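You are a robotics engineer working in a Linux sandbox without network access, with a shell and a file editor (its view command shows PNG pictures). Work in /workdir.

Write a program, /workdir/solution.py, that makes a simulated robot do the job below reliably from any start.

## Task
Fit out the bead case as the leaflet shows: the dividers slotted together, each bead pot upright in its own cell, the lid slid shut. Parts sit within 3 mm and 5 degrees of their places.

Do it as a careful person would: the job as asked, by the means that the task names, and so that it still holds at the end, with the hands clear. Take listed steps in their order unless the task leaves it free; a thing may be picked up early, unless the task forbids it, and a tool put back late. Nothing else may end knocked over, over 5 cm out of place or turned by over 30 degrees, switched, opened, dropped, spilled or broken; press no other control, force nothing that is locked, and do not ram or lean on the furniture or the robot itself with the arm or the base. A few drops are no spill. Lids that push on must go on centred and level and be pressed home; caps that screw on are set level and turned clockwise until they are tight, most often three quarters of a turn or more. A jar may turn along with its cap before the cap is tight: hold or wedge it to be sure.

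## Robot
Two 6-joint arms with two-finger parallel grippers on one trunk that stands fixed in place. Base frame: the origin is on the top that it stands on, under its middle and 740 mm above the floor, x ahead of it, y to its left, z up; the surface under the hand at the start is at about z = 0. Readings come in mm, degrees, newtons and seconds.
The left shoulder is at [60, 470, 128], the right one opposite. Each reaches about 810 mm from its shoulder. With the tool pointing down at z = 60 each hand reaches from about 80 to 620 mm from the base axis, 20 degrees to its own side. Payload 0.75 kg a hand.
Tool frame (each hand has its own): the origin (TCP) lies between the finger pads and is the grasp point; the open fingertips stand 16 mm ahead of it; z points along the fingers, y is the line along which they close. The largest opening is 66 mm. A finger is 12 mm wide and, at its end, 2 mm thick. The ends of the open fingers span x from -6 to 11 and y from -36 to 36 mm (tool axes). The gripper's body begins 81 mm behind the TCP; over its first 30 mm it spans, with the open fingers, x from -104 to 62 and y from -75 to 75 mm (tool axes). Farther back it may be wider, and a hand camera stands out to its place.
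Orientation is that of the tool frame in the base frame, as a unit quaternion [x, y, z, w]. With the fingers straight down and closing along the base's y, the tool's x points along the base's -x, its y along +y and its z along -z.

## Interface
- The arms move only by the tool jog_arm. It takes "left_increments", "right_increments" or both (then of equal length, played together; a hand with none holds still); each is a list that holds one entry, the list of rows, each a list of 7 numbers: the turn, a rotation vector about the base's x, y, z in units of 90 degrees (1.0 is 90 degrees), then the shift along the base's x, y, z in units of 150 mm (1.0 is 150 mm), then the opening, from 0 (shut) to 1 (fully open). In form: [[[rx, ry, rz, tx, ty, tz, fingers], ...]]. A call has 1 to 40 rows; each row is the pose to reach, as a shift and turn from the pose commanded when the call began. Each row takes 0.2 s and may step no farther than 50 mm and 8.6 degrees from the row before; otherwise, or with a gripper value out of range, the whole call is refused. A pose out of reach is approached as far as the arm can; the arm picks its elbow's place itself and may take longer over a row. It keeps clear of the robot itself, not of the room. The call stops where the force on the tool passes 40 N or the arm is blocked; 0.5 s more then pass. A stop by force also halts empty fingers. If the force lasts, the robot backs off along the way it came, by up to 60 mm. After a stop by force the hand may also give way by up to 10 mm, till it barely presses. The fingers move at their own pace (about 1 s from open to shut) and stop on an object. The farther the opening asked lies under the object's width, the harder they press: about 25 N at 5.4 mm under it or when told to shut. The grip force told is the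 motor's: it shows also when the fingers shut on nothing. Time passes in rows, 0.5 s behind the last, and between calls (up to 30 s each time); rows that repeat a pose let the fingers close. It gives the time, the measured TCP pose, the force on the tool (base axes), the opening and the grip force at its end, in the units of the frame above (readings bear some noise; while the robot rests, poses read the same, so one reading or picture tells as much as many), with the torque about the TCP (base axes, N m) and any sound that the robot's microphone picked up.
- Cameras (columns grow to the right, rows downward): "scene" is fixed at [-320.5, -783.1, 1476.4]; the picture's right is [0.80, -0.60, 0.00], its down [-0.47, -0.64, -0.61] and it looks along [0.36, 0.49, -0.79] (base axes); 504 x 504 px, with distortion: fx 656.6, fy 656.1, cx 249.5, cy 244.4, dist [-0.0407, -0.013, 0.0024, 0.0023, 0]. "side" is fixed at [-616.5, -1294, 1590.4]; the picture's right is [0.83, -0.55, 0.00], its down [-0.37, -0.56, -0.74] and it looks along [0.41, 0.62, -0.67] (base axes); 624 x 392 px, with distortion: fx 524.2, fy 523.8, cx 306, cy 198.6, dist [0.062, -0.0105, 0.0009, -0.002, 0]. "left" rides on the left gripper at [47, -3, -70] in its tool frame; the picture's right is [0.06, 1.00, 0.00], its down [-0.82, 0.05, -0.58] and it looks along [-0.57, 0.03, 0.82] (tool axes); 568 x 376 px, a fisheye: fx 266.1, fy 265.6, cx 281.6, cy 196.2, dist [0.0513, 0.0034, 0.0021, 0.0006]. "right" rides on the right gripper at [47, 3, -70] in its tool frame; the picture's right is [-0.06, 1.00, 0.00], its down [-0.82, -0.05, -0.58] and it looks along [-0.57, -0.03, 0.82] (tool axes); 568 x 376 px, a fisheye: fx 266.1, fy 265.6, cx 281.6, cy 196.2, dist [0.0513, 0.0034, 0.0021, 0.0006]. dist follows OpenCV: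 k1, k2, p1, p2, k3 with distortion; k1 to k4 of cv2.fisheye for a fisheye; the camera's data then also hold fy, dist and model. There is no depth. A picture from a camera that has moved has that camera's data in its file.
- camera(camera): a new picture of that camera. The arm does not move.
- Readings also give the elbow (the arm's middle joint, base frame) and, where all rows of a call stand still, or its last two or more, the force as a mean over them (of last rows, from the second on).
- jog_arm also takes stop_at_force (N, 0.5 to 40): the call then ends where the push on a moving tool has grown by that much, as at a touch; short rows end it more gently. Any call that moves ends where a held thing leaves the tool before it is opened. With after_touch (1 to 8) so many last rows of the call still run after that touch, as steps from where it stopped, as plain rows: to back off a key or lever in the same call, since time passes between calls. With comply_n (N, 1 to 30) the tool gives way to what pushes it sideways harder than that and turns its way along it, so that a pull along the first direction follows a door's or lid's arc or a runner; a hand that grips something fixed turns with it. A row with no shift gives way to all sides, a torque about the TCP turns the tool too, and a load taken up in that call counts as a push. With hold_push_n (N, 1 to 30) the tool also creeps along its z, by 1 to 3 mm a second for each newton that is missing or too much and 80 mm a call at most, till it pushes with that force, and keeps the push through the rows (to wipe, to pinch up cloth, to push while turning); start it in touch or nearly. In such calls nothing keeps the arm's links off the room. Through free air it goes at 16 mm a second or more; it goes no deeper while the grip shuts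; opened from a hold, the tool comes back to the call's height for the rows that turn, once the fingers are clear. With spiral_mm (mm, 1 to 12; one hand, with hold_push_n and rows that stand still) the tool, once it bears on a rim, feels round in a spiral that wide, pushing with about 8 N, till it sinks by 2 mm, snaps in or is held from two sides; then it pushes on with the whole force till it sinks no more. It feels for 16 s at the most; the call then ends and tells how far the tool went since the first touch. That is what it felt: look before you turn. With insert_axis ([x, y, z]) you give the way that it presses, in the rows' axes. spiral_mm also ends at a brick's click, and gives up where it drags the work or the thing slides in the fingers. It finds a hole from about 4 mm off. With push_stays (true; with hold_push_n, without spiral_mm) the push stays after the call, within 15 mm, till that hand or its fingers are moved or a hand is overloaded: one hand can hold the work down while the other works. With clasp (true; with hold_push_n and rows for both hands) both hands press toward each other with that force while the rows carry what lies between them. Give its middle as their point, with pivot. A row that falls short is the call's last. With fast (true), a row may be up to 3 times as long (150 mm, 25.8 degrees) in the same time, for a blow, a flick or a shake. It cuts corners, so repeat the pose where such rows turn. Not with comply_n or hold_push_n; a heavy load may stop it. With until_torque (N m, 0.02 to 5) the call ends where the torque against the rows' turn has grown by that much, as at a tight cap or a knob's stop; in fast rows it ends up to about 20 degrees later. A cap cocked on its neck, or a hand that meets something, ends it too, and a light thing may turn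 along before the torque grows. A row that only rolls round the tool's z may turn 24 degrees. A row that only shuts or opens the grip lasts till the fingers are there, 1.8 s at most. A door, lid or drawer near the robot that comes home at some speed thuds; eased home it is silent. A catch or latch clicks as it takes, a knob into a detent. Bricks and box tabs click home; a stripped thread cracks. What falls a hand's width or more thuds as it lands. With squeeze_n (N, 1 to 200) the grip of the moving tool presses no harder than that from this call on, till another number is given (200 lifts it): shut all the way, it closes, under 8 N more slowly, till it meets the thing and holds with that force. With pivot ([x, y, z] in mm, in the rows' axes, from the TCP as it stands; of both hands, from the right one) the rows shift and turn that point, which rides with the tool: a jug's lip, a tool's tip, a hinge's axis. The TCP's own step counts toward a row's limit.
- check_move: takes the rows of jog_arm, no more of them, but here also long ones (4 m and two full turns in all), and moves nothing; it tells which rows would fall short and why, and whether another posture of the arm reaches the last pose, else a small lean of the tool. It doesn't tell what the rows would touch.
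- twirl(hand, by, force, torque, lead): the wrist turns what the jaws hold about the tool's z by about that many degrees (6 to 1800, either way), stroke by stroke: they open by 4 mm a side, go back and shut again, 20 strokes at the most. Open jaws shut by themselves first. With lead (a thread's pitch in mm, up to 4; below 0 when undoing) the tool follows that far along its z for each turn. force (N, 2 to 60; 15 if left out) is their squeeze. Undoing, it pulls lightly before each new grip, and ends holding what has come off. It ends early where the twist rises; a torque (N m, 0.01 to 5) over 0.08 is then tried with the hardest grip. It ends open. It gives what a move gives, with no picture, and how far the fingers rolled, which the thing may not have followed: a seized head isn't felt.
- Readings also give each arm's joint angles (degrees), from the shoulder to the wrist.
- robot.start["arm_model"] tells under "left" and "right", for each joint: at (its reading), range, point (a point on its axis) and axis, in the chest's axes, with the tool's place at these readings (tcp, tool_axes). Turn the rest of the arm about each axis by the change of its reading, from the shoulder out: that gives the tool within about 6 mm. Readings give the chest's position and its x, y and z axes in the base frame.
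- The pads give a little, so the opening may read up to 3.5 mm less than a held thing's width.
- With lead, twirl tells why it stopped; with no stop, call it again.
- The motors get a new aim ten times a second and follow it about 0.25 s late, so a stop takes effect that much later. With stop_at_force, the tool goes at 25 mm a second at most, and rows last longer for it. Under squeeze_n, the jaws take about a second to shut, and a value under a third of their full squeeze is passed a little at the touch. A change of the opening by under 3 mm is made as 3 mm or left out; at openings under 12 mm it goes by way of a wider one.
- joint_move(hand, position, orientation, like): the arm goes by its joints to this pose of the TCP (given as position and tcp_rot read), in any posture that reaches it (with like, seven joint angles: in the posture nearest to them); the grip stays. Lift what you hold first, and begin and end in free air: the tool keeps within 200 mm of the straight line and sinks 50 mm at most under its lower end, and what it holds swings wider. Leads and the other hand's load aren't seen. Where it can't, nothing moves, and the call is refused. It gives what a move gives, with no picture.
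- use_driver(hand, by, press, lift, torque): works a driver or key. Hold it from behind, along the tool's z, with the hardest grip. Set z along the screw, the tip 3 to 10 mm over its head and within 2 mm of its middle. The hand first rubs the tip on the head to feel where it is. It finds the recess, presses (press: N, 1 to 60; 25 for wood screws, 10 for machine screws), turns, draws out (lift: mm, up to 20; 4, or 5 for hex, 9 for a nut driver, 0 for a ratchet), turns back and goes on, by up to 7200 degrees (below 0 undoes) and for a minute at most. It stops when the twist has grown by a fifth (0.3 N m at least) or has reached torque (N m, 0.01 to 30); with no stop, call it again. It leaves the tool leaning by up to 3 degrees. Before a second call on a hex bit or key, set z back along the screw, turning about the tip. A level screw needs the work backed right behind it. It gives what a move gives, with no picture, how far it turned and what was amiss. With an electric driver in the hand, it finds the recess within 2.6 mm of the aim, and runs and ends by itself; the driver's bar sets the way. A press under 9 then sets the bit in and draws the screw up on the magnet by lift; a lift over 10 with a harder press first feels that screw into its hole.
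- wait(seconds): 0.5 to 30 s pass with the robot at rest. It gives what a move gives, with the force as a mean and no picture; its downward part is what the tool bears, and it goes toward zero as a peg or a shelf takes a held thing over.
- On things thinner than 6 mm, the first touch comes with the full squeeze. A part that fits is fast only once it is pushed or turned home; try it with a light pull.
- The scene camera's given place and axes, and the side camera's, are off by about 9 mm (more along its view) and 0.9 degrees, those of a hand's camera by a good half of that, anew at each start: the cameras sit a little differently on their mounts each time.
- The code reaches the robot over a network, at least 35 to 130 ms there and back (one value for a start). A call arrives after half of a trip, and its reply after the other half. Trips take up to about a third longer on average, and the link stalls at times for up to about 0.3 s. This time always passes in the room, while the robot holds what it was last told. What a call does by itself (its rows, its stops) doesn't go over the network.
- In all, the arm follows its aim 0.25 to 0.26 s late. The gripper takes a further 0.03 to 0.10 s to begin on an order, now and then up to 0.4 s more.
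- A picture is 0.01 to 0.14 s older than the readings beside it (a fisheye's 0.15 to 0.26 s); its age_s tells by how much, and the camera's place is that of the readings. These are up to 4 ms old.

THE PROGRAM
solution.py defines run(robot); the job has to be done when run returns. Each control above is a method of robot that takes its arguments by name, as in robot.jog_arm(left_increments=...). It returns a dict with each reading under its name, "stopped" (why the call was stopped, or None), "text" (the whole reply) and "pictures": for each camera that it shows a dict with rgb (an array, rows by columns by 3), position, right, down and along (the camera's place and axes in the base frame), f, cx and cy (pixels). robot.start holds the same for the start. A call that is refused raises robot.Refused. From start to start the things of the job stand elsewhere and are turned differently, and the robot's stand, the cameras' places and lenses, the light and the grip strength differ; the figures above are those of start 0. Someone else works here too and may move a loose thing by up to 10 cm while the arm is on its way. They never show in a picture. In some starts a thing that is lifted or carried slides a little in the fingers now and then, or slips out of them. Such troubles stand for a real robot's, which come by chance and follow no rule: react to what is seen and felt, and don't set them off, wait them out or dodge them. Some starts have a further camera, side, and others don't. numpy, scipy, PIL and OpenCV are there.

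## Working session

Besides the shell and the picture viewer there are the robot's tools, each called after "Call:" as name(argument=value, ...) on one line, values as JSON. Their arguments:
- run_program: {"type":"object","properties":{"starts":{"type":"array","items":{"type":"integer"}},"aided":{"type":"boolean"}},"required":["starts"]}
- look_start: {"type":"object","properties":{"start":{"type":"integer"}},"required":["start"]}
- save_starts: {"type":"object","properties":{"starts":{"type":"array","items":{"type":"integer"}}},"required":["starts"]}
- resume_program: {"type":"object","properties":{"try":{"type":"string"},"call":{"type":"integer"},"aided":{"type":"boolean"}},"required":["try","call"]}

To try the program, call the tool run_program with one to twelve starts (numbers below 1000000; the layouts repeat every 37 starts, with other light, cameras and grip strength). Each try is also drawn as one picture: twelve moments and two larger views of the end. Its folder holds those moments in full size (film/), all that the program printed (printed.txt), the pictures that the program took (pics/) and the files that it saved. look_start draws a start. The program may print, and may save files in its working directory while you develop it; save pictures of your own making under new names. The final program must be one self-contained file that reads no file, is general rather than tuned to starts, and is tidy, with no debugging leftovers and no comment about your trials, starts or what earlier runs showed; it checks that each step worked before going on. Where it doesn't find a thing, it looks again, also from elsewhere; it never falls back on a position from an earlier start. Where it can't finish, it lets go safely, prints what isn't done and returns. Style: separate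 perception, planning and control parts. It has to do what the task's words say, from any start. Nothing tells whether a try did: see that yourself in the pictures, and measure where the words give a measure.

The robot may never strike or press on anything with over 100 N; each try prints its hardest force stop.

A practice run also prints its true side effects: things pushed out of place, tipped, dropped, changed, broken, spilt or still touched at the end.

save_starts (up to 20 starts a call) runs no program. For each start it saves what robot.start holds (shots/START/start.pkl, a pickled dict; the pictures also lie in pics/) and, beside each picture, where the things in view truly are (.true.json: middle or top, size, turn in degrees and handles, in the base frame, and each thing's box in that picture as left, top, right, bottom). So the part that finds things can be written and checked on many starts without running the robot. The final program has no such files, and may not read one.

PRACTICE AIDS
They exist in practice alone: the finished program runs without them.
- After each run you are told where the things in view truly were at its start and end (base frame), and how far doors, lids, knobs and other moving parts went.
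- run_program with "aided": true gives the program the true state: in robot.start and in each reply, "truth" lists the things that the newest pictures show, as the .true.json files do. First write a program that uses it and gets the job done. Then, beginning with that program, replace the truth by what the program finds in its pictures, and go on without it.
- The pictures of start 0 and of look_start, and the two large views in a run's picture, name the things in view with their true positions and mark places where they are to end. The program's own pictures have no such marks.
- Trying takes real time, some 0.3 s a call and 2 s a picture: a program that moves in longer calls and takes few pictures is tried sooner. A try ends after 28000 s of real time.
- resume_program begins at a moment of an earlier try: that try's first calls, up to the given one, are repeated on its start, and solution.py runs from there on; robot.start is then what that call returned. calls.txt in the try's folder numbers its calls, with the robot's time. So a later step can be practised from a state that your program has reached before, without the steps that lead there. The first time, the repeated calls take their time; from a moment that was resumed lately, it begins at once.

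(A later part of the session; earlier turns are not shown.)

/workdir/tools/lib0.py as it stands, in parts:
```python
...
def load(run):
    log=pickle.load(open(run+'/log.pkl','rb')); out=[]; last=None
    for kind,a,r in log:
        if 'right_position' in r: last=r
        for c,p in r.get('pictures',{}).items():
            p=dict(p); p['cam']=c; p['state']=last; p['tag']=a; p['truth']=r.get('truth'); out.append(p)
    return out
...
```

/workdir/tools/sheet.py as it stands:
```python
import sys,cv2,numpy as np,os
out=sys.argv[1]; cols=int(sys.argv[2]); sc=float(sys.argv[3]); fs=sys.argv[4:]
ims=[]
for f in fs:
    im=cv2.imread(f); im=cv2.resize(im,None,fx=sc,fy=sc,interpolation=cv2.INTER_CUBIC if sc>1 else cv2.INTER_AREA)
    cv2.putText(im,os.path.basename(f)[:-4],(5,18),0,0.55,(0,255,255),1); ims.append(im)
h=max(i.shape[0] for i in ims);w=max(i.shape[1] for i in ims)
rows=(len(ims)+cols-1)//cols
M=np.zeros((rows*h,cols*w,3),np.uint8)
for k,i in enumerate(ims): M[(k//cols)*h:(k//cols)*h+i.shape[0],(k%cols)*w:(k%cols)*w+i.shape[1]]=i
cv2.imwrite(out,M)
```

Call:
run_program(starts=[0,2,4,6,9,13,16,22,27,32,34,35], aided=true)

```text
start 0: the program crashed; ended at 5 s after 3 calls; force stops 0; side effects: none; picture: runs/012_start0/film.png
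truly, at the start (base frame, mm): long divider middle [367.0, -155.0, 26.0], turned -90.0 degrees; long divider middle [399.0, -155.0, 26.0], turned -90.0 degrees; short divider middle [431.0, -155.0, 26.0], turned -90.0 degrees; short divider middle [463.0, -155.0, 26.0], turned -90.0 degrees; red bead pot middle [340.0, 243.0, 32.0], turned 46.0 degrees; orange bead pot middle [134.0, 223.0, 20.0], turned 119.0 degrees; yellow bead pot middle [400.0, 345.0, 32.0], turned -151.0 degrees; green bead pot middle [244.0, 398.0, 32.0], turned 39.0 degrees; teal bead pot middle [305.0, 509.0, 18.0], turned -174.0 degrees; blue bead pot middle [181.0, 63.0, 32.0], turned -137.0 degrees; purple bead pot middle [443.0, 88.0, 32.0], turned 161.0 degrees; pink bead pot middle [436.0, 509.0, 18.0], turned -6.0 degrees; white bead pot middle [307.0, 377.0, 32.0], turned 73.0 degrees; sliding lid middle [257.0, -155.0, 31.0], turned -90.0 degrees; wooden bead case middle [305.0, 90.0, 41.0], turned -90.0 degrees; green project board middle [325.0, 60.0, 11.0], turned -90.0 degrees
truly, at the end (base frame, mm): long divider middle [367.0, -155.0, 26.0], turned -90.0 degrees; long divider middle [399.0, -155.0, 26.0], turned -90.0 degrees; short divider middle [431.0, -155.0, 26.0], turned -90.0 degrees; short divider middle [463.0, -155.0, 26.0], turned -90.0 degrees; red bead pot middle [340.0, 243.0, 32.0], turned 46.0 degrees; orange bead pot middle [134.0, 223.0, 20.0], turned 119.0 degrees; yellow bead pot middle [400.0, 345.0, 32.0], turned -151.0 degrees; green bead pot middle [244.0, 398.0, 32.0], turned 39.0 degrees; teal bead pot middle [305.0, 509.0, 18.0], turned -174.0 degrees; blue bead pot middle [181.0, 63.0, 32.0], turned -137.0 degrees; purple bead pot middle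 [443.0, 88.0, 32.0], turned 161.0 degrees; pink bead pot middle [436.0, 509.0, 18.0], turned -6.0 degrees; white bead pot middle [307.0, 377.0, 32.0], turned 73.0 degrees; sliding lid middle [257.0, -155.0, 31.0], turned -90.0 degrees; wooden bead case middle [305.0, 90.0, 41.0], turned -90.0 degrees; green project board middle [325.0, 60.0, 11.0], turned -90.0 degrees
AttributeError: 'NoneType' object has no attribute 'radians'

The above exception was the direct cause of the following exception:

Traceback (most recent call last):
  File "solution.py", line 280, in run
    d=D[h]; d.anchor(); p=d.aim[:3,3]; go(d,shift(p[0],p[1],285)@downward()); go(d,shift(330,y,290)@downward())
            ~~~~~~~~^^
  File "solution.py", line 235, in anchor
    aim = self.arm.forward(q)
  File "solution.py", line 127, in forward
    return self.links(q)[3]
           ~~~~~~~~~~^^^
  File "solution.py", line 116, in links
    a = np.radians(q)
TypeError: loop of ufunc does not support argument 0 of type NoneType which has no callable radians method

start 2: the program ran to its end; ended at 153 s after 80 calls; force stops 0; side effects: none; picture: runs/012_start2/film.png
truly, at the start (base frame, mm): long divider middle [367.0, -255.0, 26.0], turned -90.0 degrees; long divider middle [399.0, -255.0, 26.0], turned -90.0 degrees; short divider middle [431.0, -255.0, 26.0], turned -90.0 degrees; short divider middle [463.0, -255.0, 26.0], turned -90.0 degrees; red bead pot middle [327.0, 177.0, 32.0], turned 144.0 degrees; orange bead pot middle [236.0, 314.0, 32.0], turned -84.0 degrees; yellow bead pot middle [385.0, 215.0, 32.0], turned -90.0 degrees; green bead pot middle [118.0, 313.0, 18.0], turned 89.0 degrees; teal bead pot middle [467.0, 401.0, 18.0], turned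 -2.0 degrees; blue bead pot middle [250.0, 192.0, 32.0], turned -95.0 degrees; purple bead pot middle [459.0, 34.0, 32.0], turned 77.0 degrees; pink bead pot middle [445.0, 197.0, 32.0], turned 25.0 degrees; white bead pot middle [452.0, 278.0, 32.0], turned -4.0 degrees; sliding lid middle [257.0, -255.0, 31.0], turned -90.0 degrees; wooden bead case middle [305.0, -10.0, 41.0], turned -90.0 degrees; green project board middle [325.0, -40.0, 11.0], turned -90.0 degrees
truly, at the end (base frame, mm): long divider middle [367.0, -255.0, 26.0], turned -90.0 degrees; long divider middle [399.0, -255.0, 26.0], turned -90.0 degrees; short divider middle [431.0, -255.0, 26.0], turned -90.0 degrees; short divider middle [463.0, -255.0, 26.0], turned -90.0 degrees; red bead pot middle [327.0, 177.0, 32.0], turned 144.0 degrees; orange bead pot middle [236.0, 314.0, 32.0], turned -84.0 degrees; yellow bead pot middle [385.0, 215.0, 32.0], turned -90.0 degrees; green bead pot middle [118.0, 313.0, 18.0], turned 89.0 degrees; teal bead pot middle [467.0, 401.0, 18.0], turned -2.0 degrees; blue bead pot middle [250.0, 192.0, 32.0], turned -95.0 degrees; purple bead pot middle [459.0, 34.0, 32.0], turned 77.0 degrees; pink bead pot middle [445.0, 197.0, 32.0], turned 25.0 degrees; white bead pot middle [452.0, 278.0, 32.0], turned -4.0 degrees; sliding lid middle [257.0, -255.0, 31.0], turned -90.0 degrees
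cut short stopped in row 35 (left hand): the arm was blocked (upper arm on something outside); the commanded pose is now the measured one
cut short stopped in row 4 (left hand): the arm was blocked (upper arm on something outside); the commanded pose is now the measured one

start 4: the program ran to its end; ended at 136 s after 75 calls; force stops 0; side effects: none; picture: runs/012_start4/film.png
truly, at the start (base frame, mm): long divider middle [367.0, -255.0, 26.0], turned -90.0 degrees; long divider middle [399.0, -255.0, 26.0], turned -90.0 degrees; short divider middle [431.0, -255.0, 26.0], turned -90.0 degrees; short divider middle [463.0, -255.0, 26.0], turned -90.0 degrees; red bead pot middle [439.0, -5.0, 32.0], turned -32.0 degrees; orange bead pot middle [138.0, 199.0, 20.0], turned 81.0 degrees; yellow bead pot middle [530.0, 210.0, 18.0], turned -88.0 degrees; green bead pot middle [193.0, 254.0, 32.0], turned -168.0 degrees; teal bead pot middle [433.0, 201.0, 32.0], turned 16.0 degrees; blue bead pot middle [121.0, -17.0, 18.0], turned 95.0 degrees; purple bead pot middle [372.0, 132.0, 32.0], turned -22.0 degrees; pink bead pot middle [377.0, 402.0, 18.0], turned -2.0 degrees; white bead pot middle [360.0, 213.0, 32.0], turned -131.0 degrees; sliding lid middle [257.0, -255.0, 31.0], turned -90.0 degrees; wooden bead case middle [305.0, -10.0, 41.0], turned -90.0 degrees; green project board middle [325.0, -40.0, 11.0], turned -90.0 degrees
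truly, at the end (base frame, mm): long divider middle [367.0, -255.0, 26.0], turned -90.0 degrees; long divider middle [399.0, -255.0, 26.0], turned -90.0 degrees; short divider middle [431.0, -255.0, 26.0], turned -90.0 degrees; short divider middle [463.0, -255.0, 26.0], turned -90.0 degrees; red bead pot middle [439.0, -5.0, 32.0], turned -32.0 degrees; orange bead pot middle [138.0, 199.0, 20.0], turned 81.0 degrees; yellow bead pot middle [530.0, 210.0, 18.0], turned -88.0 degrees; green bead pot middle [193.0, 254.0, 32.0], turned -168.0 degrees; teal bead pot middle [433.0, 201.0, 32.0], turned 16.0 degrees; blue bead pot middle [121.0, -17.0, 18.0], turned 95.0 degrees; purple bead pot middle [372.0, 132.0, 32.0], turned -22.0 degrees; pink bead pot middle [377.0, 402.0, 18.0], turned -2.0 degrees; white bead pot middle [360.0, 213.0, 32.0], turned -131.0 degrees; sliding lid middle [257.0, -255.0, 31.0], turned -90.0 degrees

start 6: the program ran to its end; ended at 150 s after 81 calls; force stops 0; side effects: none; picture: runs/012_start6/film.png
truly, at the start (base frame, mm): long divider middle [367.0, -255.0, 26.0], turned -90.0 degrees; long divider middle [399.0, -255.0, 26.0], turned -90.0 degrees; short divider middle [431.0, -255.0, 26.0], turned -90.0 degrees; short divider middle [463.0, -255.0, 26.0], turned -90.0 degrees; red bead pot middle [436.0, -42.0, 32.0], turned -178.0 degrees; orange bead pot middle [128.0, 76.0, 20.0], turned 101.0 degrees; yellow bead pot middle [371.0, 398.0, 18.0], turned 0.0 degrees; green bead pot middle [117.0, -1.0, 18.0], turned 85.0 degrees; teal bead pot middle [468.0, 229.0, 32.0], turned 169.0 degrees; blue bead pot middle [118.0, 263.0, 18.0], turned 90.0 degrees; purple bead pot middle [438.0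, 163.0, 32.0], turned 161.0 degrees; pink bead pot middle [479.0, 312.0, 32.0], turned -126.0 degrees; white bead pot middle [305.0, 215.0, 32.0], turned -90.0 degrees; sliding lid middle [257.0, -255.0, 31.0], turned -90.0 degrees; wooden bead case middle [305.0, -10.0, 41.0], turned -90.0 degrees; green project board middle [325.0, -40.0, 11.0], turned -90.0 degrees
truly, at the end (base frame, mm): long divider middle [367.0, -255.0, 26.0], turned -90.0 degrees; long divider middle [399.0, -255.0, 26.0], turned -90.0 degrees; short divider middle [431.0, -255.0, 26.0], turned -90.0 degrees; short divider middle [463.0, -255.0, 26.0], turned -90.0 degrees; red bead pot middle [436.0, -42.0, 32.0], turned -178.0 degrees; orange bead pot middle [128.0, 76.0, 20.0], turned 101.0 degrees; yellow bead pot middle [371.0, 398.0, 18.0], turned 0.0 degrees; green bead pot middle [117.0, -1.0, 18.0], turned 85.0 degrees; teal bead pot middle [468.0, 229.0, 32.0], turned 169.0 degrees; blue bead pot middle [118.0, 263.0, 18.0], turned 90.0 degrees; purple bead pot middle [438.0, 163.0, 32.0], turned 161.0 degrees; pink bead pot middle [479.0, 312.0, 32.0], turned -126.0 degrees; white bead pot middle [305.0, 215.0, 32.0], turned -90.0 degrees; sliding lid middle [257.0, -255.0, 31.0], turned -90.0 degrees

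start 9: the program ran to its end; ended at 147 s after 81 calls; force stops 0; side effects: none; picture: runs/012_start9/film.png
truly, at the start (base frame, mm): long divider middle [367.0, -255.0, 26.0], turned -90.0 degrees; long divider middle [399.0, -255.0, 26.0], turned -90.0 degrees; short divider middle [431.0, -255.0, 26.0], turned -90.0 degrees; short divider middle [463.0, -255.0, 26.0], turned -90.0 degrees; red bead pot middle [432.0, -90.0, 32.0], turned -177.0 degrees; orange bead pot middle [177.0, 400.0, 18.0], turned 4.0 degrees; yellow bead pot middle [332.0, 340.0, 32.0], turned -113.0 degrees; green bead pot middle [118.0, -123.0, 18.0], turned -87.0 degrees; teal bead pot middle [334.0, 231.0, 32.0], turned -35.0 degrees; blue bead pot middle [240.0, 294.0, 32.0], turned 118.0 degrees; purple bead pot middle [428.0, 72.0, 32.0], turned 178.0 degrees; pink bead pot middle [443.0, 251.0, 32.0], turned -126.0 degrees; white bead pot middle [452.0, 342.0, 32.0], turned -90.0 degrees; sliding lid middle [257.0, -255.0, 31.0], turned -90.0 degrees; wooden bead case middle [305.0, -10.0, 41.0], turned -90.0 degrees; green project board middle [325.0, -40.0, 11.0], turned -90.0 degrees
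truly, at the end (base frame, mm): long divider middle [367.0, -255.0, 26.0], turned -90.0 degrees; long divider middle [399.0, -255.0, 26.0], turned -90.0 degrees; short divider middle [431.0, -255.0, 26.0], turned -90.0 degrees; short divider middle [463.0, -255.0, 26.0], turned -90.0 degrees; red bead pot middle [432.0, -90.0, 32.0], turned -177.0 degrees; orange bead pot middle [177.0, 400.0, 18.0], turned 4.0 degrees; yellow bead pot middle [332.0, 340.0, 32.0], turned -113.0 degrees; green bead pot middle [118.0, -123.0, 18.0], turned -87.0 degrees; teal bead pot middle [334.0, 231.0, 32.0], turned -35.0 degrees; blue bead pot middle [240.0, 294.0, 32.0], turned 118.0 degrees; purple bead pot middle [428.0, 72.0, 32.0], turned 178.0 degrees; pink bead pot middle [443.0, 251.0, 32.0], turned -126.0 degrees; white bead pot middle [452.0, 342.0, 32.0], turned -90.0 degrees; sliding lid middle [257.0, -255.0, 31.0], turned -90.0 degrees

start 13: the program ran to its end; ended at 166 s after 83 calls; force stops 0; side effects: none; picture: runs/012_start13/film.png
truly, at the start (base frame, mm): long divider middle [367.0, -255.0, 26.0], turned -90.0 degrees; long divider middle [399.0, -255.0, 26.0], turned -90.0 degrees; short divider middle [431.0, -255.0, 26.0], turned -90.0 degrees; short divider middle [463.0, -255.0, 26.0], turned -90.0 degrees; red bead pot middle [446.0, -53.0, 32.0], turned -61.0 degrees; orange bead pot middle [136.0, 186.0, 20.0], turned -17.0 degrees; yellow bead pot middle [303.0, 211.0, 32.0], turned 16.0 degrees; green bead pot middle [124.0, -96.0, 18.0], turned 93.0 degrees; teal bead pot middle [376.0, 352.0, 32.0], turned 119.0 degrees; blue bead pot middle [117.0, 123.0, 18.0], turned -91.0 degrees; purple bead pot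 middle [456.0, -117.0, 32.0], turned -174.0 degrees; pink bead pot middle [389.0, 288.0, 32.0], turned 142.0 degrees; white bead pot middle [469.0, 249.0, 32.0], turned 131.0 degrees; sliding lid middle [257.0, -255.0, 31.0], turned -90.0 degrees; wooden bead case middle [305.0, -10.0, 41.0], turned -90.0 degrees; green project board middle [325.0, -40.0, 11.0], turned -90.0 degrees
truly, at the end (base frame, mm): long divider middle [367.0, -255.0, 26.0], turned -90.0 degrees; long divider middle [399.0, -255.0, 26.0], turned -90.0 degrees; short divider middle [431.0, -255.0, 26.0], turned -90.0 degrees; short divider middle [463.0, -255.0, 26.0], turned -90.0 degrees; red bead pot middle [446.0, -53.0, 32.0], turned -61.0 degrees; orange bead pot middle [136.0, 186.0, 20.0], turned -17.0 degrees; yellow bead pot middle [303.0, 211.0, 32.0], turned 16.0 degrees; green bead pot middle [124.0, -96.0, 18.0], turned 93.0 degrees; teal bead pot middle [376.0, 352.0, 32.0], turned 119.0 degrees; blue bead pot middle [117.0, 123.0, 18.0], turned -91.0 degrees; purple bead pot middle [456.0, -117.0, 32.0], turned -174.0 degrees; pink bead pot middle [389.0, 288.0, 32.0], turned 142.0 degrees; white bead pot middle [390.0, 202.0, 32.0], turned 118.0 degrees; sliding lid middle [257.0, -255.0, 31.0], turned -90.0 degrees

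start 16: the program ran to its end; ended at 154 s after 77 calls; force stops 0; side effects: none; picture: runs/012_start16/film.png
truly, at the start (base frame, mm): long divider middle [367.0, -155.0, 26.0], turned -90.0 degrees; long divider middle [399.0, -155.0, 26.0], turned -90.0 degrees; short divider middle [431.0, -155.0, 26.0], turned -90.0 degrees; short divider middle [463.0, -155.0, 26.0], turned -90.0 degrees; red bead pot middle [464.0, 104.0, 32.0], turned -76.0 degrees; orange bead pot middle [130.0, 164.0, 18.0], turned 88.0 degrees; yellow bead pot middle [312.0, 400.0, 32.0], turned 156.0 degrees; green bead pot middle [236.0, 383.0, 32.0], turned 133.0 degrees; teal bead pot middle [291.0, 502.0, 18.0], turned 179.0 degrees; blue bead pot middle [142.0, 231.0, 20.0], turned 41.0 degrees; purple bead pot middle [455.0, 224.0, 32.0], turned -46.0 degrees; pink bead pot middle [528.0, 356.0, 18.0], turned 93.0 degrees; white bead pot middle [413.0, 422.0, 32.0], turned -2.0 degrees; sliding lid middle [257.0, -155.0, 31.0], turned -90.0 degrees; wooden bead case middle [305.0, 90.0, 41.0], turned -90.0 degrees; green project board middle [325.0, 60.0, 11.0], turned -90.0 degrees
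truly, at the end (base frame, mm): long divider middle [367.0, -155.0, 26.0], turned -90.0 degrees; long divider middle [399.0, -155.0, 26.0], turned -90.0 degrees; short divider middle [431.0, -155.0, 26.0], turned -90.0 degrees; short divider middle [463.0, -155.0, 26.0], turned -90.0 degrees; red bead pot middle [464.0, 104.0, 32.0], turned -76.0 degrees; orange bead pot middle [130.0, 164.0, 18.0], turned 88.0 degrees; yellow bead pot middle [312.0, 400.0, 32.0], turned 156.0 degrees; green bead pot middle [236.0, 383.0, 32.0], turned 133.0 degrees; teal bead pot middle [291.0, 502.0, 18.0], turned 179.0 degrees; blue bead pot middle [142.0, 231.0, 20.0], turned 41.0 degrees; purple bead pot middle [455.0, 224.0, 32.0], turned -46.0 degrees; pink bead pot middle [528.0, 356.0, 18.0], turned 93.0 degrees; white bead pot middle [378.0, 341.0, 32.0], turned -6.0 degrees; sliding lid middle [257.0, -155.0, 31.0], turned -90.0 degrees; wooden bead case middle [305.0, 90.0, 41.0], turned -90.0 degrees; brown tray middle [100.0, -655.0, 11.0], turned -90.0 degrees

start 22: the program ran to its end; ended at 152 s after 81 calls; force stops 0; side effects: none; picture: runs/012_start22/film.png
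truly, at the start (base frame, mm): long divider middle [367.0, -255.0, 26.0], turned -90.0 degrees; long divider middle [399.0, -255.0, 26.0], turned -90.0 degrees; short divider middle [431.0, -255.0, 26.0], turned -90.0 degrees; short divider middle [463.0, -255.0, 26.0], turned -90.0 degrees; red bead pot middle [421.0, -6.0, 32.0], turned -179.0 degrees; orange bead pot middle [147.0, 174.0, 20.0], turned -65.0 degrees; yellow bead pot middle [479.0, 302.0, 32.0], turned -177.0 degrees; green bead pot middle [244.0, 299.0, 32.0], turned -144.0 degrees; teal bead pot middle [381.0, 327.0, 32.0], turned 170.0 degrees; blue bead pot middle [140.0, -81.0, 20.0], turned -9.0 degrees; purple bead pot middle [443.0, 132.0, 32.0], turned 153.0 degrees; pink bead pot middle [307.0, 215.0, 32.0], turned 73.0 degrees; white bead pot middle [312.0, 398.0, 18.0], turned 1.0 degrees; sliding lid middle [257.0, -255.0, 31.0], turned -90.0 degrees; wooden bead case middle [305.0, -10.0, 41.0], turned -90.0 degrees; green project board middle [325.0, -40.0, 11.0], turned -90.0 degrees
truly, at the end (base frame, mm): long divider middle [367.0, -255.0, 26.0], turned -90.0 degrees; long divider middle [399.0, -255.0, 26.0], turned -90.0 degrees; short divider middle [431.0, -255.0, 26.0], turned -90.0 degrees; short divider middle [463.0, -255.0, 26.0], turned -90.0 degrees; red bead pot middle [421.0, -6.0, 32.0], turned -179.0 degrees; orange bead pot middle [147.0, 174.0, 20.0], turned -65.0 degrees; yellow bead pot middle [479.0, 302.0, 32.0], turned -177.0 degrees; green bead pot middle [244.0, 299.0, 32.0], turned -144.0 degrees; teal bead pot middle [284.0, 317.0, 32.0], turned 169.0 degrees; blue bead pot middle [140.0, -81.0, 20.0], turned -9.0 degrees; purple bead pot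 middle [443.0, 132.0, 32.0], turned 153.0 degrees; pink bead pot middle [307.0, 215.0, 32.0], turned 73.0 degrees; white bead pot middle [312.0, 398.0, 18.0], turned 1.0 degrees; sliding lid middle [257.0, -255.0, 31.0], turned -90.0 degrees

start 27: the program ran to its end; ended at 144 s after 77 calls; force stops 0; side effects: none; picture: runs/012_start27/film.png
truly, at the start (base frame, mm): long divider middle [367.0, -155.0, 26.0], turned -90.0 degrees; long divider middle [399.0, -155.0, 26.0], turned -90.0 degrees; short divider middle [431.0, -155.0, 26.0], turned -90.0 degrees; short divider middle [463.0, -155.0, 26.0], turned -90.0 degrees; red bead pot middle [467.0, 164.0, 32.0], turned -179.0 degrees; orange bead pot middle [188.0, 409.0, 32.0], turned 35.0 degrees; yellow bead pot middle [460.0, 370.0, 32.0], turned 81.0 degrees; green bead pot middle [244.0, 226.0, 32.0], turned -134.0 degrees; teal bead pot middle [373.0, 500.0, 18.0], turned -3.0 degrees; blue bead pot middle [130.0, 51.0, 18.0], turned 90.0 degrees; purple bead pot middle [462.0, 32.0, 32.0], turned -39.0 degrees; pink bead pot middle [296.0, 443.0, 32.0], turned -150.0 degrees; white bead pot middle [280.0, 293.0, 32.0], turned -2.0 degrees; sliding lid middle [257.0, -155.0, 31.0], turned -90.0 degrees; wooden bead case middle [305.0, 90.0, 41.0], turned -90.0 degrees; green project board middle [325.0, 60.0, 11.0], turned -90.0 degrees
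truly, at the end (base frame, mm): long divider middle [367.0, -155.0, 26.0], turned -90.0 degrees; long divider middle [399.0, -155.0, 26.0], turned -90.0 degrees; short divider middle [431.0, -155.0, 26.0], turned -90.0 degrees; short divider middle [463.0, -155.0, 26.0], turned -90.0 degrees; red bead pot middle [467.0, 164.0, 32.0], turned -179.0 degrees; orange bead pot middle [188.0, 409.0, 32.0], turned 35.0 degrees; yellow bead pot middle [460.0, 370.0, 32.0], turned 81.0 degrees; green bead pot middle [244.0, 226.0, 32.0], turned -134.0 degrees; teal bead pot middle [373.0, 500.0, 18.0], turned -3.0 degrees; blue bead pot middle [130.0, 51.0, 18.0], turned 90.0 degrees; purple bead pot middle [462.0, 32.0, 32.0], turned -39.0 degrees; pink bead pot middle [296.0, 443.0, 32.0], turned -150.0 degrees; white bead pot middle [280.0, 293.0, 32.0], turned -2.0 degrees; sliding lid middle [257.0, -155.0, 31.0], turned -90.0 degrees; wooden bead case middle [305.0, 90.0, 41.0], turned -90.0 degrees; brown tray middle [100.0, -655.0, 11.0], turned -90.0 degrees

start 32: the program ran to its end; ended at 161 s after 79 calls; force stops 0; side effects: none; picture: runs/012_start32/film.png
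truly, at the start (base frame, mm): long divider middle [367.0, -205.0, 26.0], turned -90.0 degrees; long divider middle [399.0, -205.0, 26.0], turned -90.0 degrees; short divider middle [431.0, -205.0, 26.0], turned -90.0 degrees; short divider middle [463.0, -205.0, 26.0], turned -90.0 degrees; red bead pot middle [316.0, 205.0, 32.0], turned -40.0 degrees; orange bead pot middle [222.0, 365.0, 32.0], turned 31.0 degrees; yellow bead pot middle [474.0, 277.0, 32.0], turned -110.0 degrees; green bead pot middle [114.0, 248.0, 18.0], turned 90.0 degrees; teal bead pot middle [367.0, 369.0, 32.0], turned 76.0 degrees; blue bead pot middle [174.0, 162.0, 32.0], turned -139.0 degrees; purple bead pot middle [420.0, 199.0, 32.0], turned -62.0 degrees; pink bead pot middle [425.0, 360.0, 32.0], turned -27.0 degrees; white bead pot middle [293.0, 460.0, 18.0], turned 0.0 degrees; sliding lid middle [257.0, -205.0, 31.0], turned -90.0 degrees; wooden bead case middle [305.0, 40.0, 41.0], turned -90.0 degrees; green project board middle [325.0, 10.0, 11.0], turned -90.0 degrees
truly, at the end (base frame, mm): long divider middle [367.0, -205.0, 26.0], turned -90.0 degrees; long divider middle [399.0, -205.0, 26.0], turned -90.0 degrees; short divider middle [431.0, -205.0, 26.0], turned -90.0 degrees; short divider middle [463.0, -205.0, 26.0], turned -90.0 degrees; red bead pot middle [316.0, 205.0, 32.0], turned -40.0 degrees; orange bead pot middle [222.0, 365.0, 32.0], turned 31.0 degrees; yellow bead pot middle [474.0, 277.0, 32.0], turned -110.0 degrees; green bead pot middle [114.0, 248.0, 18.0], turned 90.0 degrees; teal bead pot middle [367.0, 369.0, 32.0], turned 76.0 degrees; blue bead pot middle [174.0, 162.0, 32.0], turned -139.0 degrees; purple bead pot middle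 [420.0, 199.0, 32.0], turned -62.0 degrees; pink bead pot middle [425.0, 360.0, 32.0], turned -27.0 degrees; white bead pot middle [293.0, 460.0, 18.0], turned 0.0 degrees; sliding lid middle [257.0, -205.0, 31.0], turned -90.0 degrees

start 34: the program ran to its end; ended at 155 s after 77 calls; force stops 0; side effects: none; picture: runs/012_start34/film.png
truly, at the start (base frame, mm): long divider middle [367.0, -205.0, 26.0], turned -90.0 degrees; long divider middle [399.0, -205.0, 26.0], turned -90.0 degrees; short divider middle [431.0, -205.0, 26.0], turned -90.0 degrees; short divider middle [463.0, -205.0, 26.0], turned -90.0 degrees; red bead pot middle [437.0, 164.0, 32.0], turned 170.0 degrees; orange bead pot middle [214.0, 452.0, 18.0], turned -3.0 degrees; yellow bead pot middle [295.0, 264.0, 32.0], turned -9.0 degrees; green bead pot middle [177.0, 73.0, 32.0], turned 177.0 degrees; teal bead pot middle [313.0, 450.0, 18.0], turned 179.0 degrees; blue bead pot middle [215.0, 340.0, 32.0], turned 89.0 degrees; purple bead pot middle [433.0, -53.0, 32.0], turned 127.0 degrees; pink bead pot middle [442.0, 366.0, 32.0], turned 64.0 degrees; white bead pot middle [529.0, 300.0, 18.0], turned -87.0 degrees; sliding lid middle [257.0, -205.0, 31.0], turned -90.0 degrees; wooden bead case middle [305.0, 40.0, 41.0], turned -90.0 degrees; green project board middle [325.0, 10.0, 11.0], turned -90.0 degrees
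truly, at the end (base frame, mm): long divider middle [367.0, -205.0, 26.0], turned -90.0 degrees; long divider middle [399.0, -205.0, 26.0], turned -90.0 degrees; short divider middle [431.0, -205.0, 26.0], turned -90.0 degrees; short divider middle [463.0, -205.0, 26.0], turned -90.0 degrees; red bead pot middle [437.0, 164.0, 32.0], turned 170.0 degrees; orange bead pot middle [214.0, 452.0, 18.0], turned -3.0 degrees; yellow bead pot middle [295.0, 264.0, 32.0], turned -9.0 degrees; green bead pot middle [177.0, 73.0, 32.0], turned 177.0 degrees; teal bead pot middle [313.0, 450.0, 18.0], turned 179.0 degrees; blue bead pot middle [215.0, 340.0, 32.0], turned 89.0 degrees; purple bead pot middle [433.0, -53.0, 32.0], turned 127.0 degrees; pink bead pot middle [442.0, 366.0, 32.0], turned 64.0 degrees; white bead pot middle [529.0, 300.0, 18.0], turned -87.0 degrees; sliding lid middle [257.0, -205.0, 31.0], turned -90.0 degrees

start 35: the program ran to its end; ended at 143 s after 79 calls; force stops 0; side effects: none; picture: runs/012_start35/film.png
truly, at the start (base frame, mm): long divider middle [367.0, -255.0, 26.0], turned -90.0 degrees; long divider middle [399.0, -255.0, 26.0], turned -90.0 degrees; short divider middle [431.0, -255.0, 26.0], turned -90.0 degrees; short divider middle [463.0, -255.0, 26.0], turned -90.0 degrees; red bead pot middle [448.0, 12.0, 32.0], turned -77.0 degrees; orange bead pot middle [177.0, -31.0, 32.0], turned -155.0 degrees; yellow bead pot middle [282.0, 258.0, 32.0], turned 106.0 degrees; green bead pot middle [198.0, 184.0, 32.0], turned -6.0 degrees; teal bead pot middle [526.0, 224.0, 18.0], turned 88.0 degrees; blue bead pot middle [132.0, 273.0, 20.0], turned -169.0 degrees; purple bead pot middle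 [448.0, 124.0, 32.0], turned 159.0 degrees; pink bead pot middle [296.0, 405.0, 18.0], turned 6.0 degrees; white bead pot middle [374.0, 300.0, 32.0], turned 132.0 degrees; sliding lid middle [257.0, -255.0, 31.0], turned -90.0 degrees; wooden bead case middle [305.0, -10.0, 41.0], turned -90.0 degrees; green project board middle [325.0, -40.0, 11.0], turned -90.0 degrees
truly, at the end (base frame, mm): long divider middle [367.0, -255.0, 26.0], turned -90.0 degrees; long divider middle [399.0, -255.0, 26.0], turned -90.0 degrees; short divider middle [431.0, -255.0, 26.0], turned -90.0 degrees; short divider middle [463.0, -255.0, 26.0], turned -90.0 degrees; red bead pot middle [448.0, 12.0, 32.0], turned -77.0 degrees; orange bead pot middle [177.0, -31.0, 32.0], turned -155.0 degrees; yellow bead pot middle [282.0, 258.0, 32.0], turned 106.0 degrees; green bead pot middle [198.0, 184.0, 32.0], turned -6.0 degrees; teal bead pot middle [526.0, 224.0, 18.0], turned 88.0 degrees; blue bead pot middle [132.0, 273.0, 20.0], turned -169.0 degrees; purple bead pot middle [448.0, 124.0, 32.0], turned 159.0 degrees; pink bead pot middle [296.0, 405.0, 18.0], turned 6.0 degrees; white bead pot middle [374.0, 300.0, 32.0], turned 132.0 degrees; sliding lid middle [257.0, -255.0, 31.0], turned -90.0 degrees
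```

```bash
cd /workdir
python3 - <<'E'
import pickle,numpy as np,sys; sys.path.insert(0,'.'); import solution as S
np.set_printoptions(precision=0,suppress=True,linewidth=200)
log=pickle.load(open('runs/012_start2/log.pkl','rb'))
for i,(n,k,r) in enumerate(log):
    if r.get('stopped') or (i>66 and n=='jog_arm'): print(i,r['left_joint angles'],r['left_elbow'],r['left_position'],r['left_ft_force'],bool(r['stopped']))
for s in (4,6,9,13,16,22,27,32,34,35):
    log=pickle.load(open(f'runs/012_start{s}/log.pkl','rb')); r=min((r for n,k,r in log if n=='jog_arm'),key=lambda r:r['left_joint angles'][1]); print(s,r['left_joint angles'],r['left_elbow'])
E
python3 tools/sheet.py view/a.png 4 0.8 shots/{2,4,6,9,13,16,22,27}/pics/000_scene.png
```

```text
63 [59.7, -34.5, 0.0, 125.3, -0.5, 91.2, -95.3] [-1.1, 575.0, 409.1] [148.3, 322.2, 205.5] [0.3, 1.7, -2.0] True
66 [65.6, -33.7, 0.0, 133.9, -0.1, 80.4, -111.6] [12.2, 575.9, 410.9] [133.1, 309.6, 157.6] [-0.1, -1.9, 2.9] True
67 [12.8, 7.9, 0.0, 85.1, -0.4, 87.3, 2.8] [158.0, 447.9, 416.9] [449.3, 383.0, 201.2] [-7.4, 2.0, -2.4] False
68 [9.8, 10.5, 0.0, 81.9, -0.4, 87.8, 9.6] [171.9, 450.9, 411.9] [466.7, 401.2, 199.8] [2.3, 0.1, 1.3] False
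69 [9.8, 13.4, 0.0, 93.9, -0.4, 72.9, 9.5] [186.1, 447.9, 406.2] [467.2, 401.3, 116.7] [4.1, -0.6, 0.2] False
71 [9.5, 9.9, 0.0, 82.1, -0.3, 88.0, 9.6] [168.1, 452.1, 413.0] [464.2, 403.2, 203.3] [-7.3, 1.8, -3.2] False
72 [26.6, 15.3, 0.0, 75.2, 0.1, 89.9, 26.2] [181.9, 408.9, 401.8] [449.1, 275.1, 199.3] [-3.6, 0.9, -1.8] False
73 [26.4, 17.6, 0.0, 88.0, -0.3, 74.7, 26.1] [192.1, 404.9, 396.0] [450.5, 277.8, 115.4] [-3.9, 1.5, -0.6] False
75 [26.4, 15.2, 0.0, 75.2, -0.3, 89.5, 26.2] [182.1, 410.1, 401.9] [451.6, 277.3, 199.7] [-0.3, -0.1, 0.2] False
76 [47.7, 8.0, 0.0, 85.5, 0.1, 86.7, 47.6] [128.1, 395.1, 417.0] [328.6, 174.3, 198.7] [0.2, -1.1, -0.9] False
77 [47.7, 10.8, 0.0, 98.5, 0.0, 71.0, 47.7] [137.0, 384.9, 412.2] [327.3, 176.6, 112.8] [0.1, 0.3, -1.1] False
79 [47.7, 7.4, 0.0, 86.0, 0.1, 86.7, 47.7] [126.1, 398.0, 418.0] [327.3, 176.2, 200.8] [2.4, -1.5, 0.1] False
80 [8.4, -15.1, 0.0, 94.1, -0.2, 101.0, 8.3] [39.9, 472.8, 433.0] [330.9, 430.7, 290.5] [3.6, -0.6, 1.0] False
4 [17.7, -23.9, 0.0, 103.9, 2.5, 107.4, 18.3] [-4.1, 489.9, 425.8]
6 [74.6, -27.5, 0.0, 121.9, -0.1, 85.5, -105.4] [37.0, 553.2, 422.0]
9 [31.1, -43.6, 0.0, 130.8, -0.1, 92.7, -149.1] [-79.9, 553.9, 386.0]
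13 [18.3, -23.8, 0.0, 103.9, 2.6, 107.4, 19.0] [-3.0, 491.0, 426.9]
16 [-8.2, -23.8, 0.0, 119.0, 0.0, 84.8, -8.4] [-6.0, 460.0, 427.0]
22 [17.9, -23.8, 0.0, 103.7, 2.6, 107.5, 18.4] [-2.8, 490.1, 427.0]
27 [26.1, -42.5, 0.0, 130.2, -0.1, 92.3, -154.0] [-82.1, 540.1, 389.9]
32 [71.5, -24.7, 0.0, 118.2, 0.1, 87.1, -93.2] [37.0, 537.0, 425.9]
34 [6.7, -39.6, 0.0, 129.2, 0.2, 90.5, 126.7] [-84.1, 487.1, 397.1]
35 [17.4, -23.6, 0.0, 104.1, 2.7, 107.0, 18.0] [-3.1, 489.8, 427.1]
```

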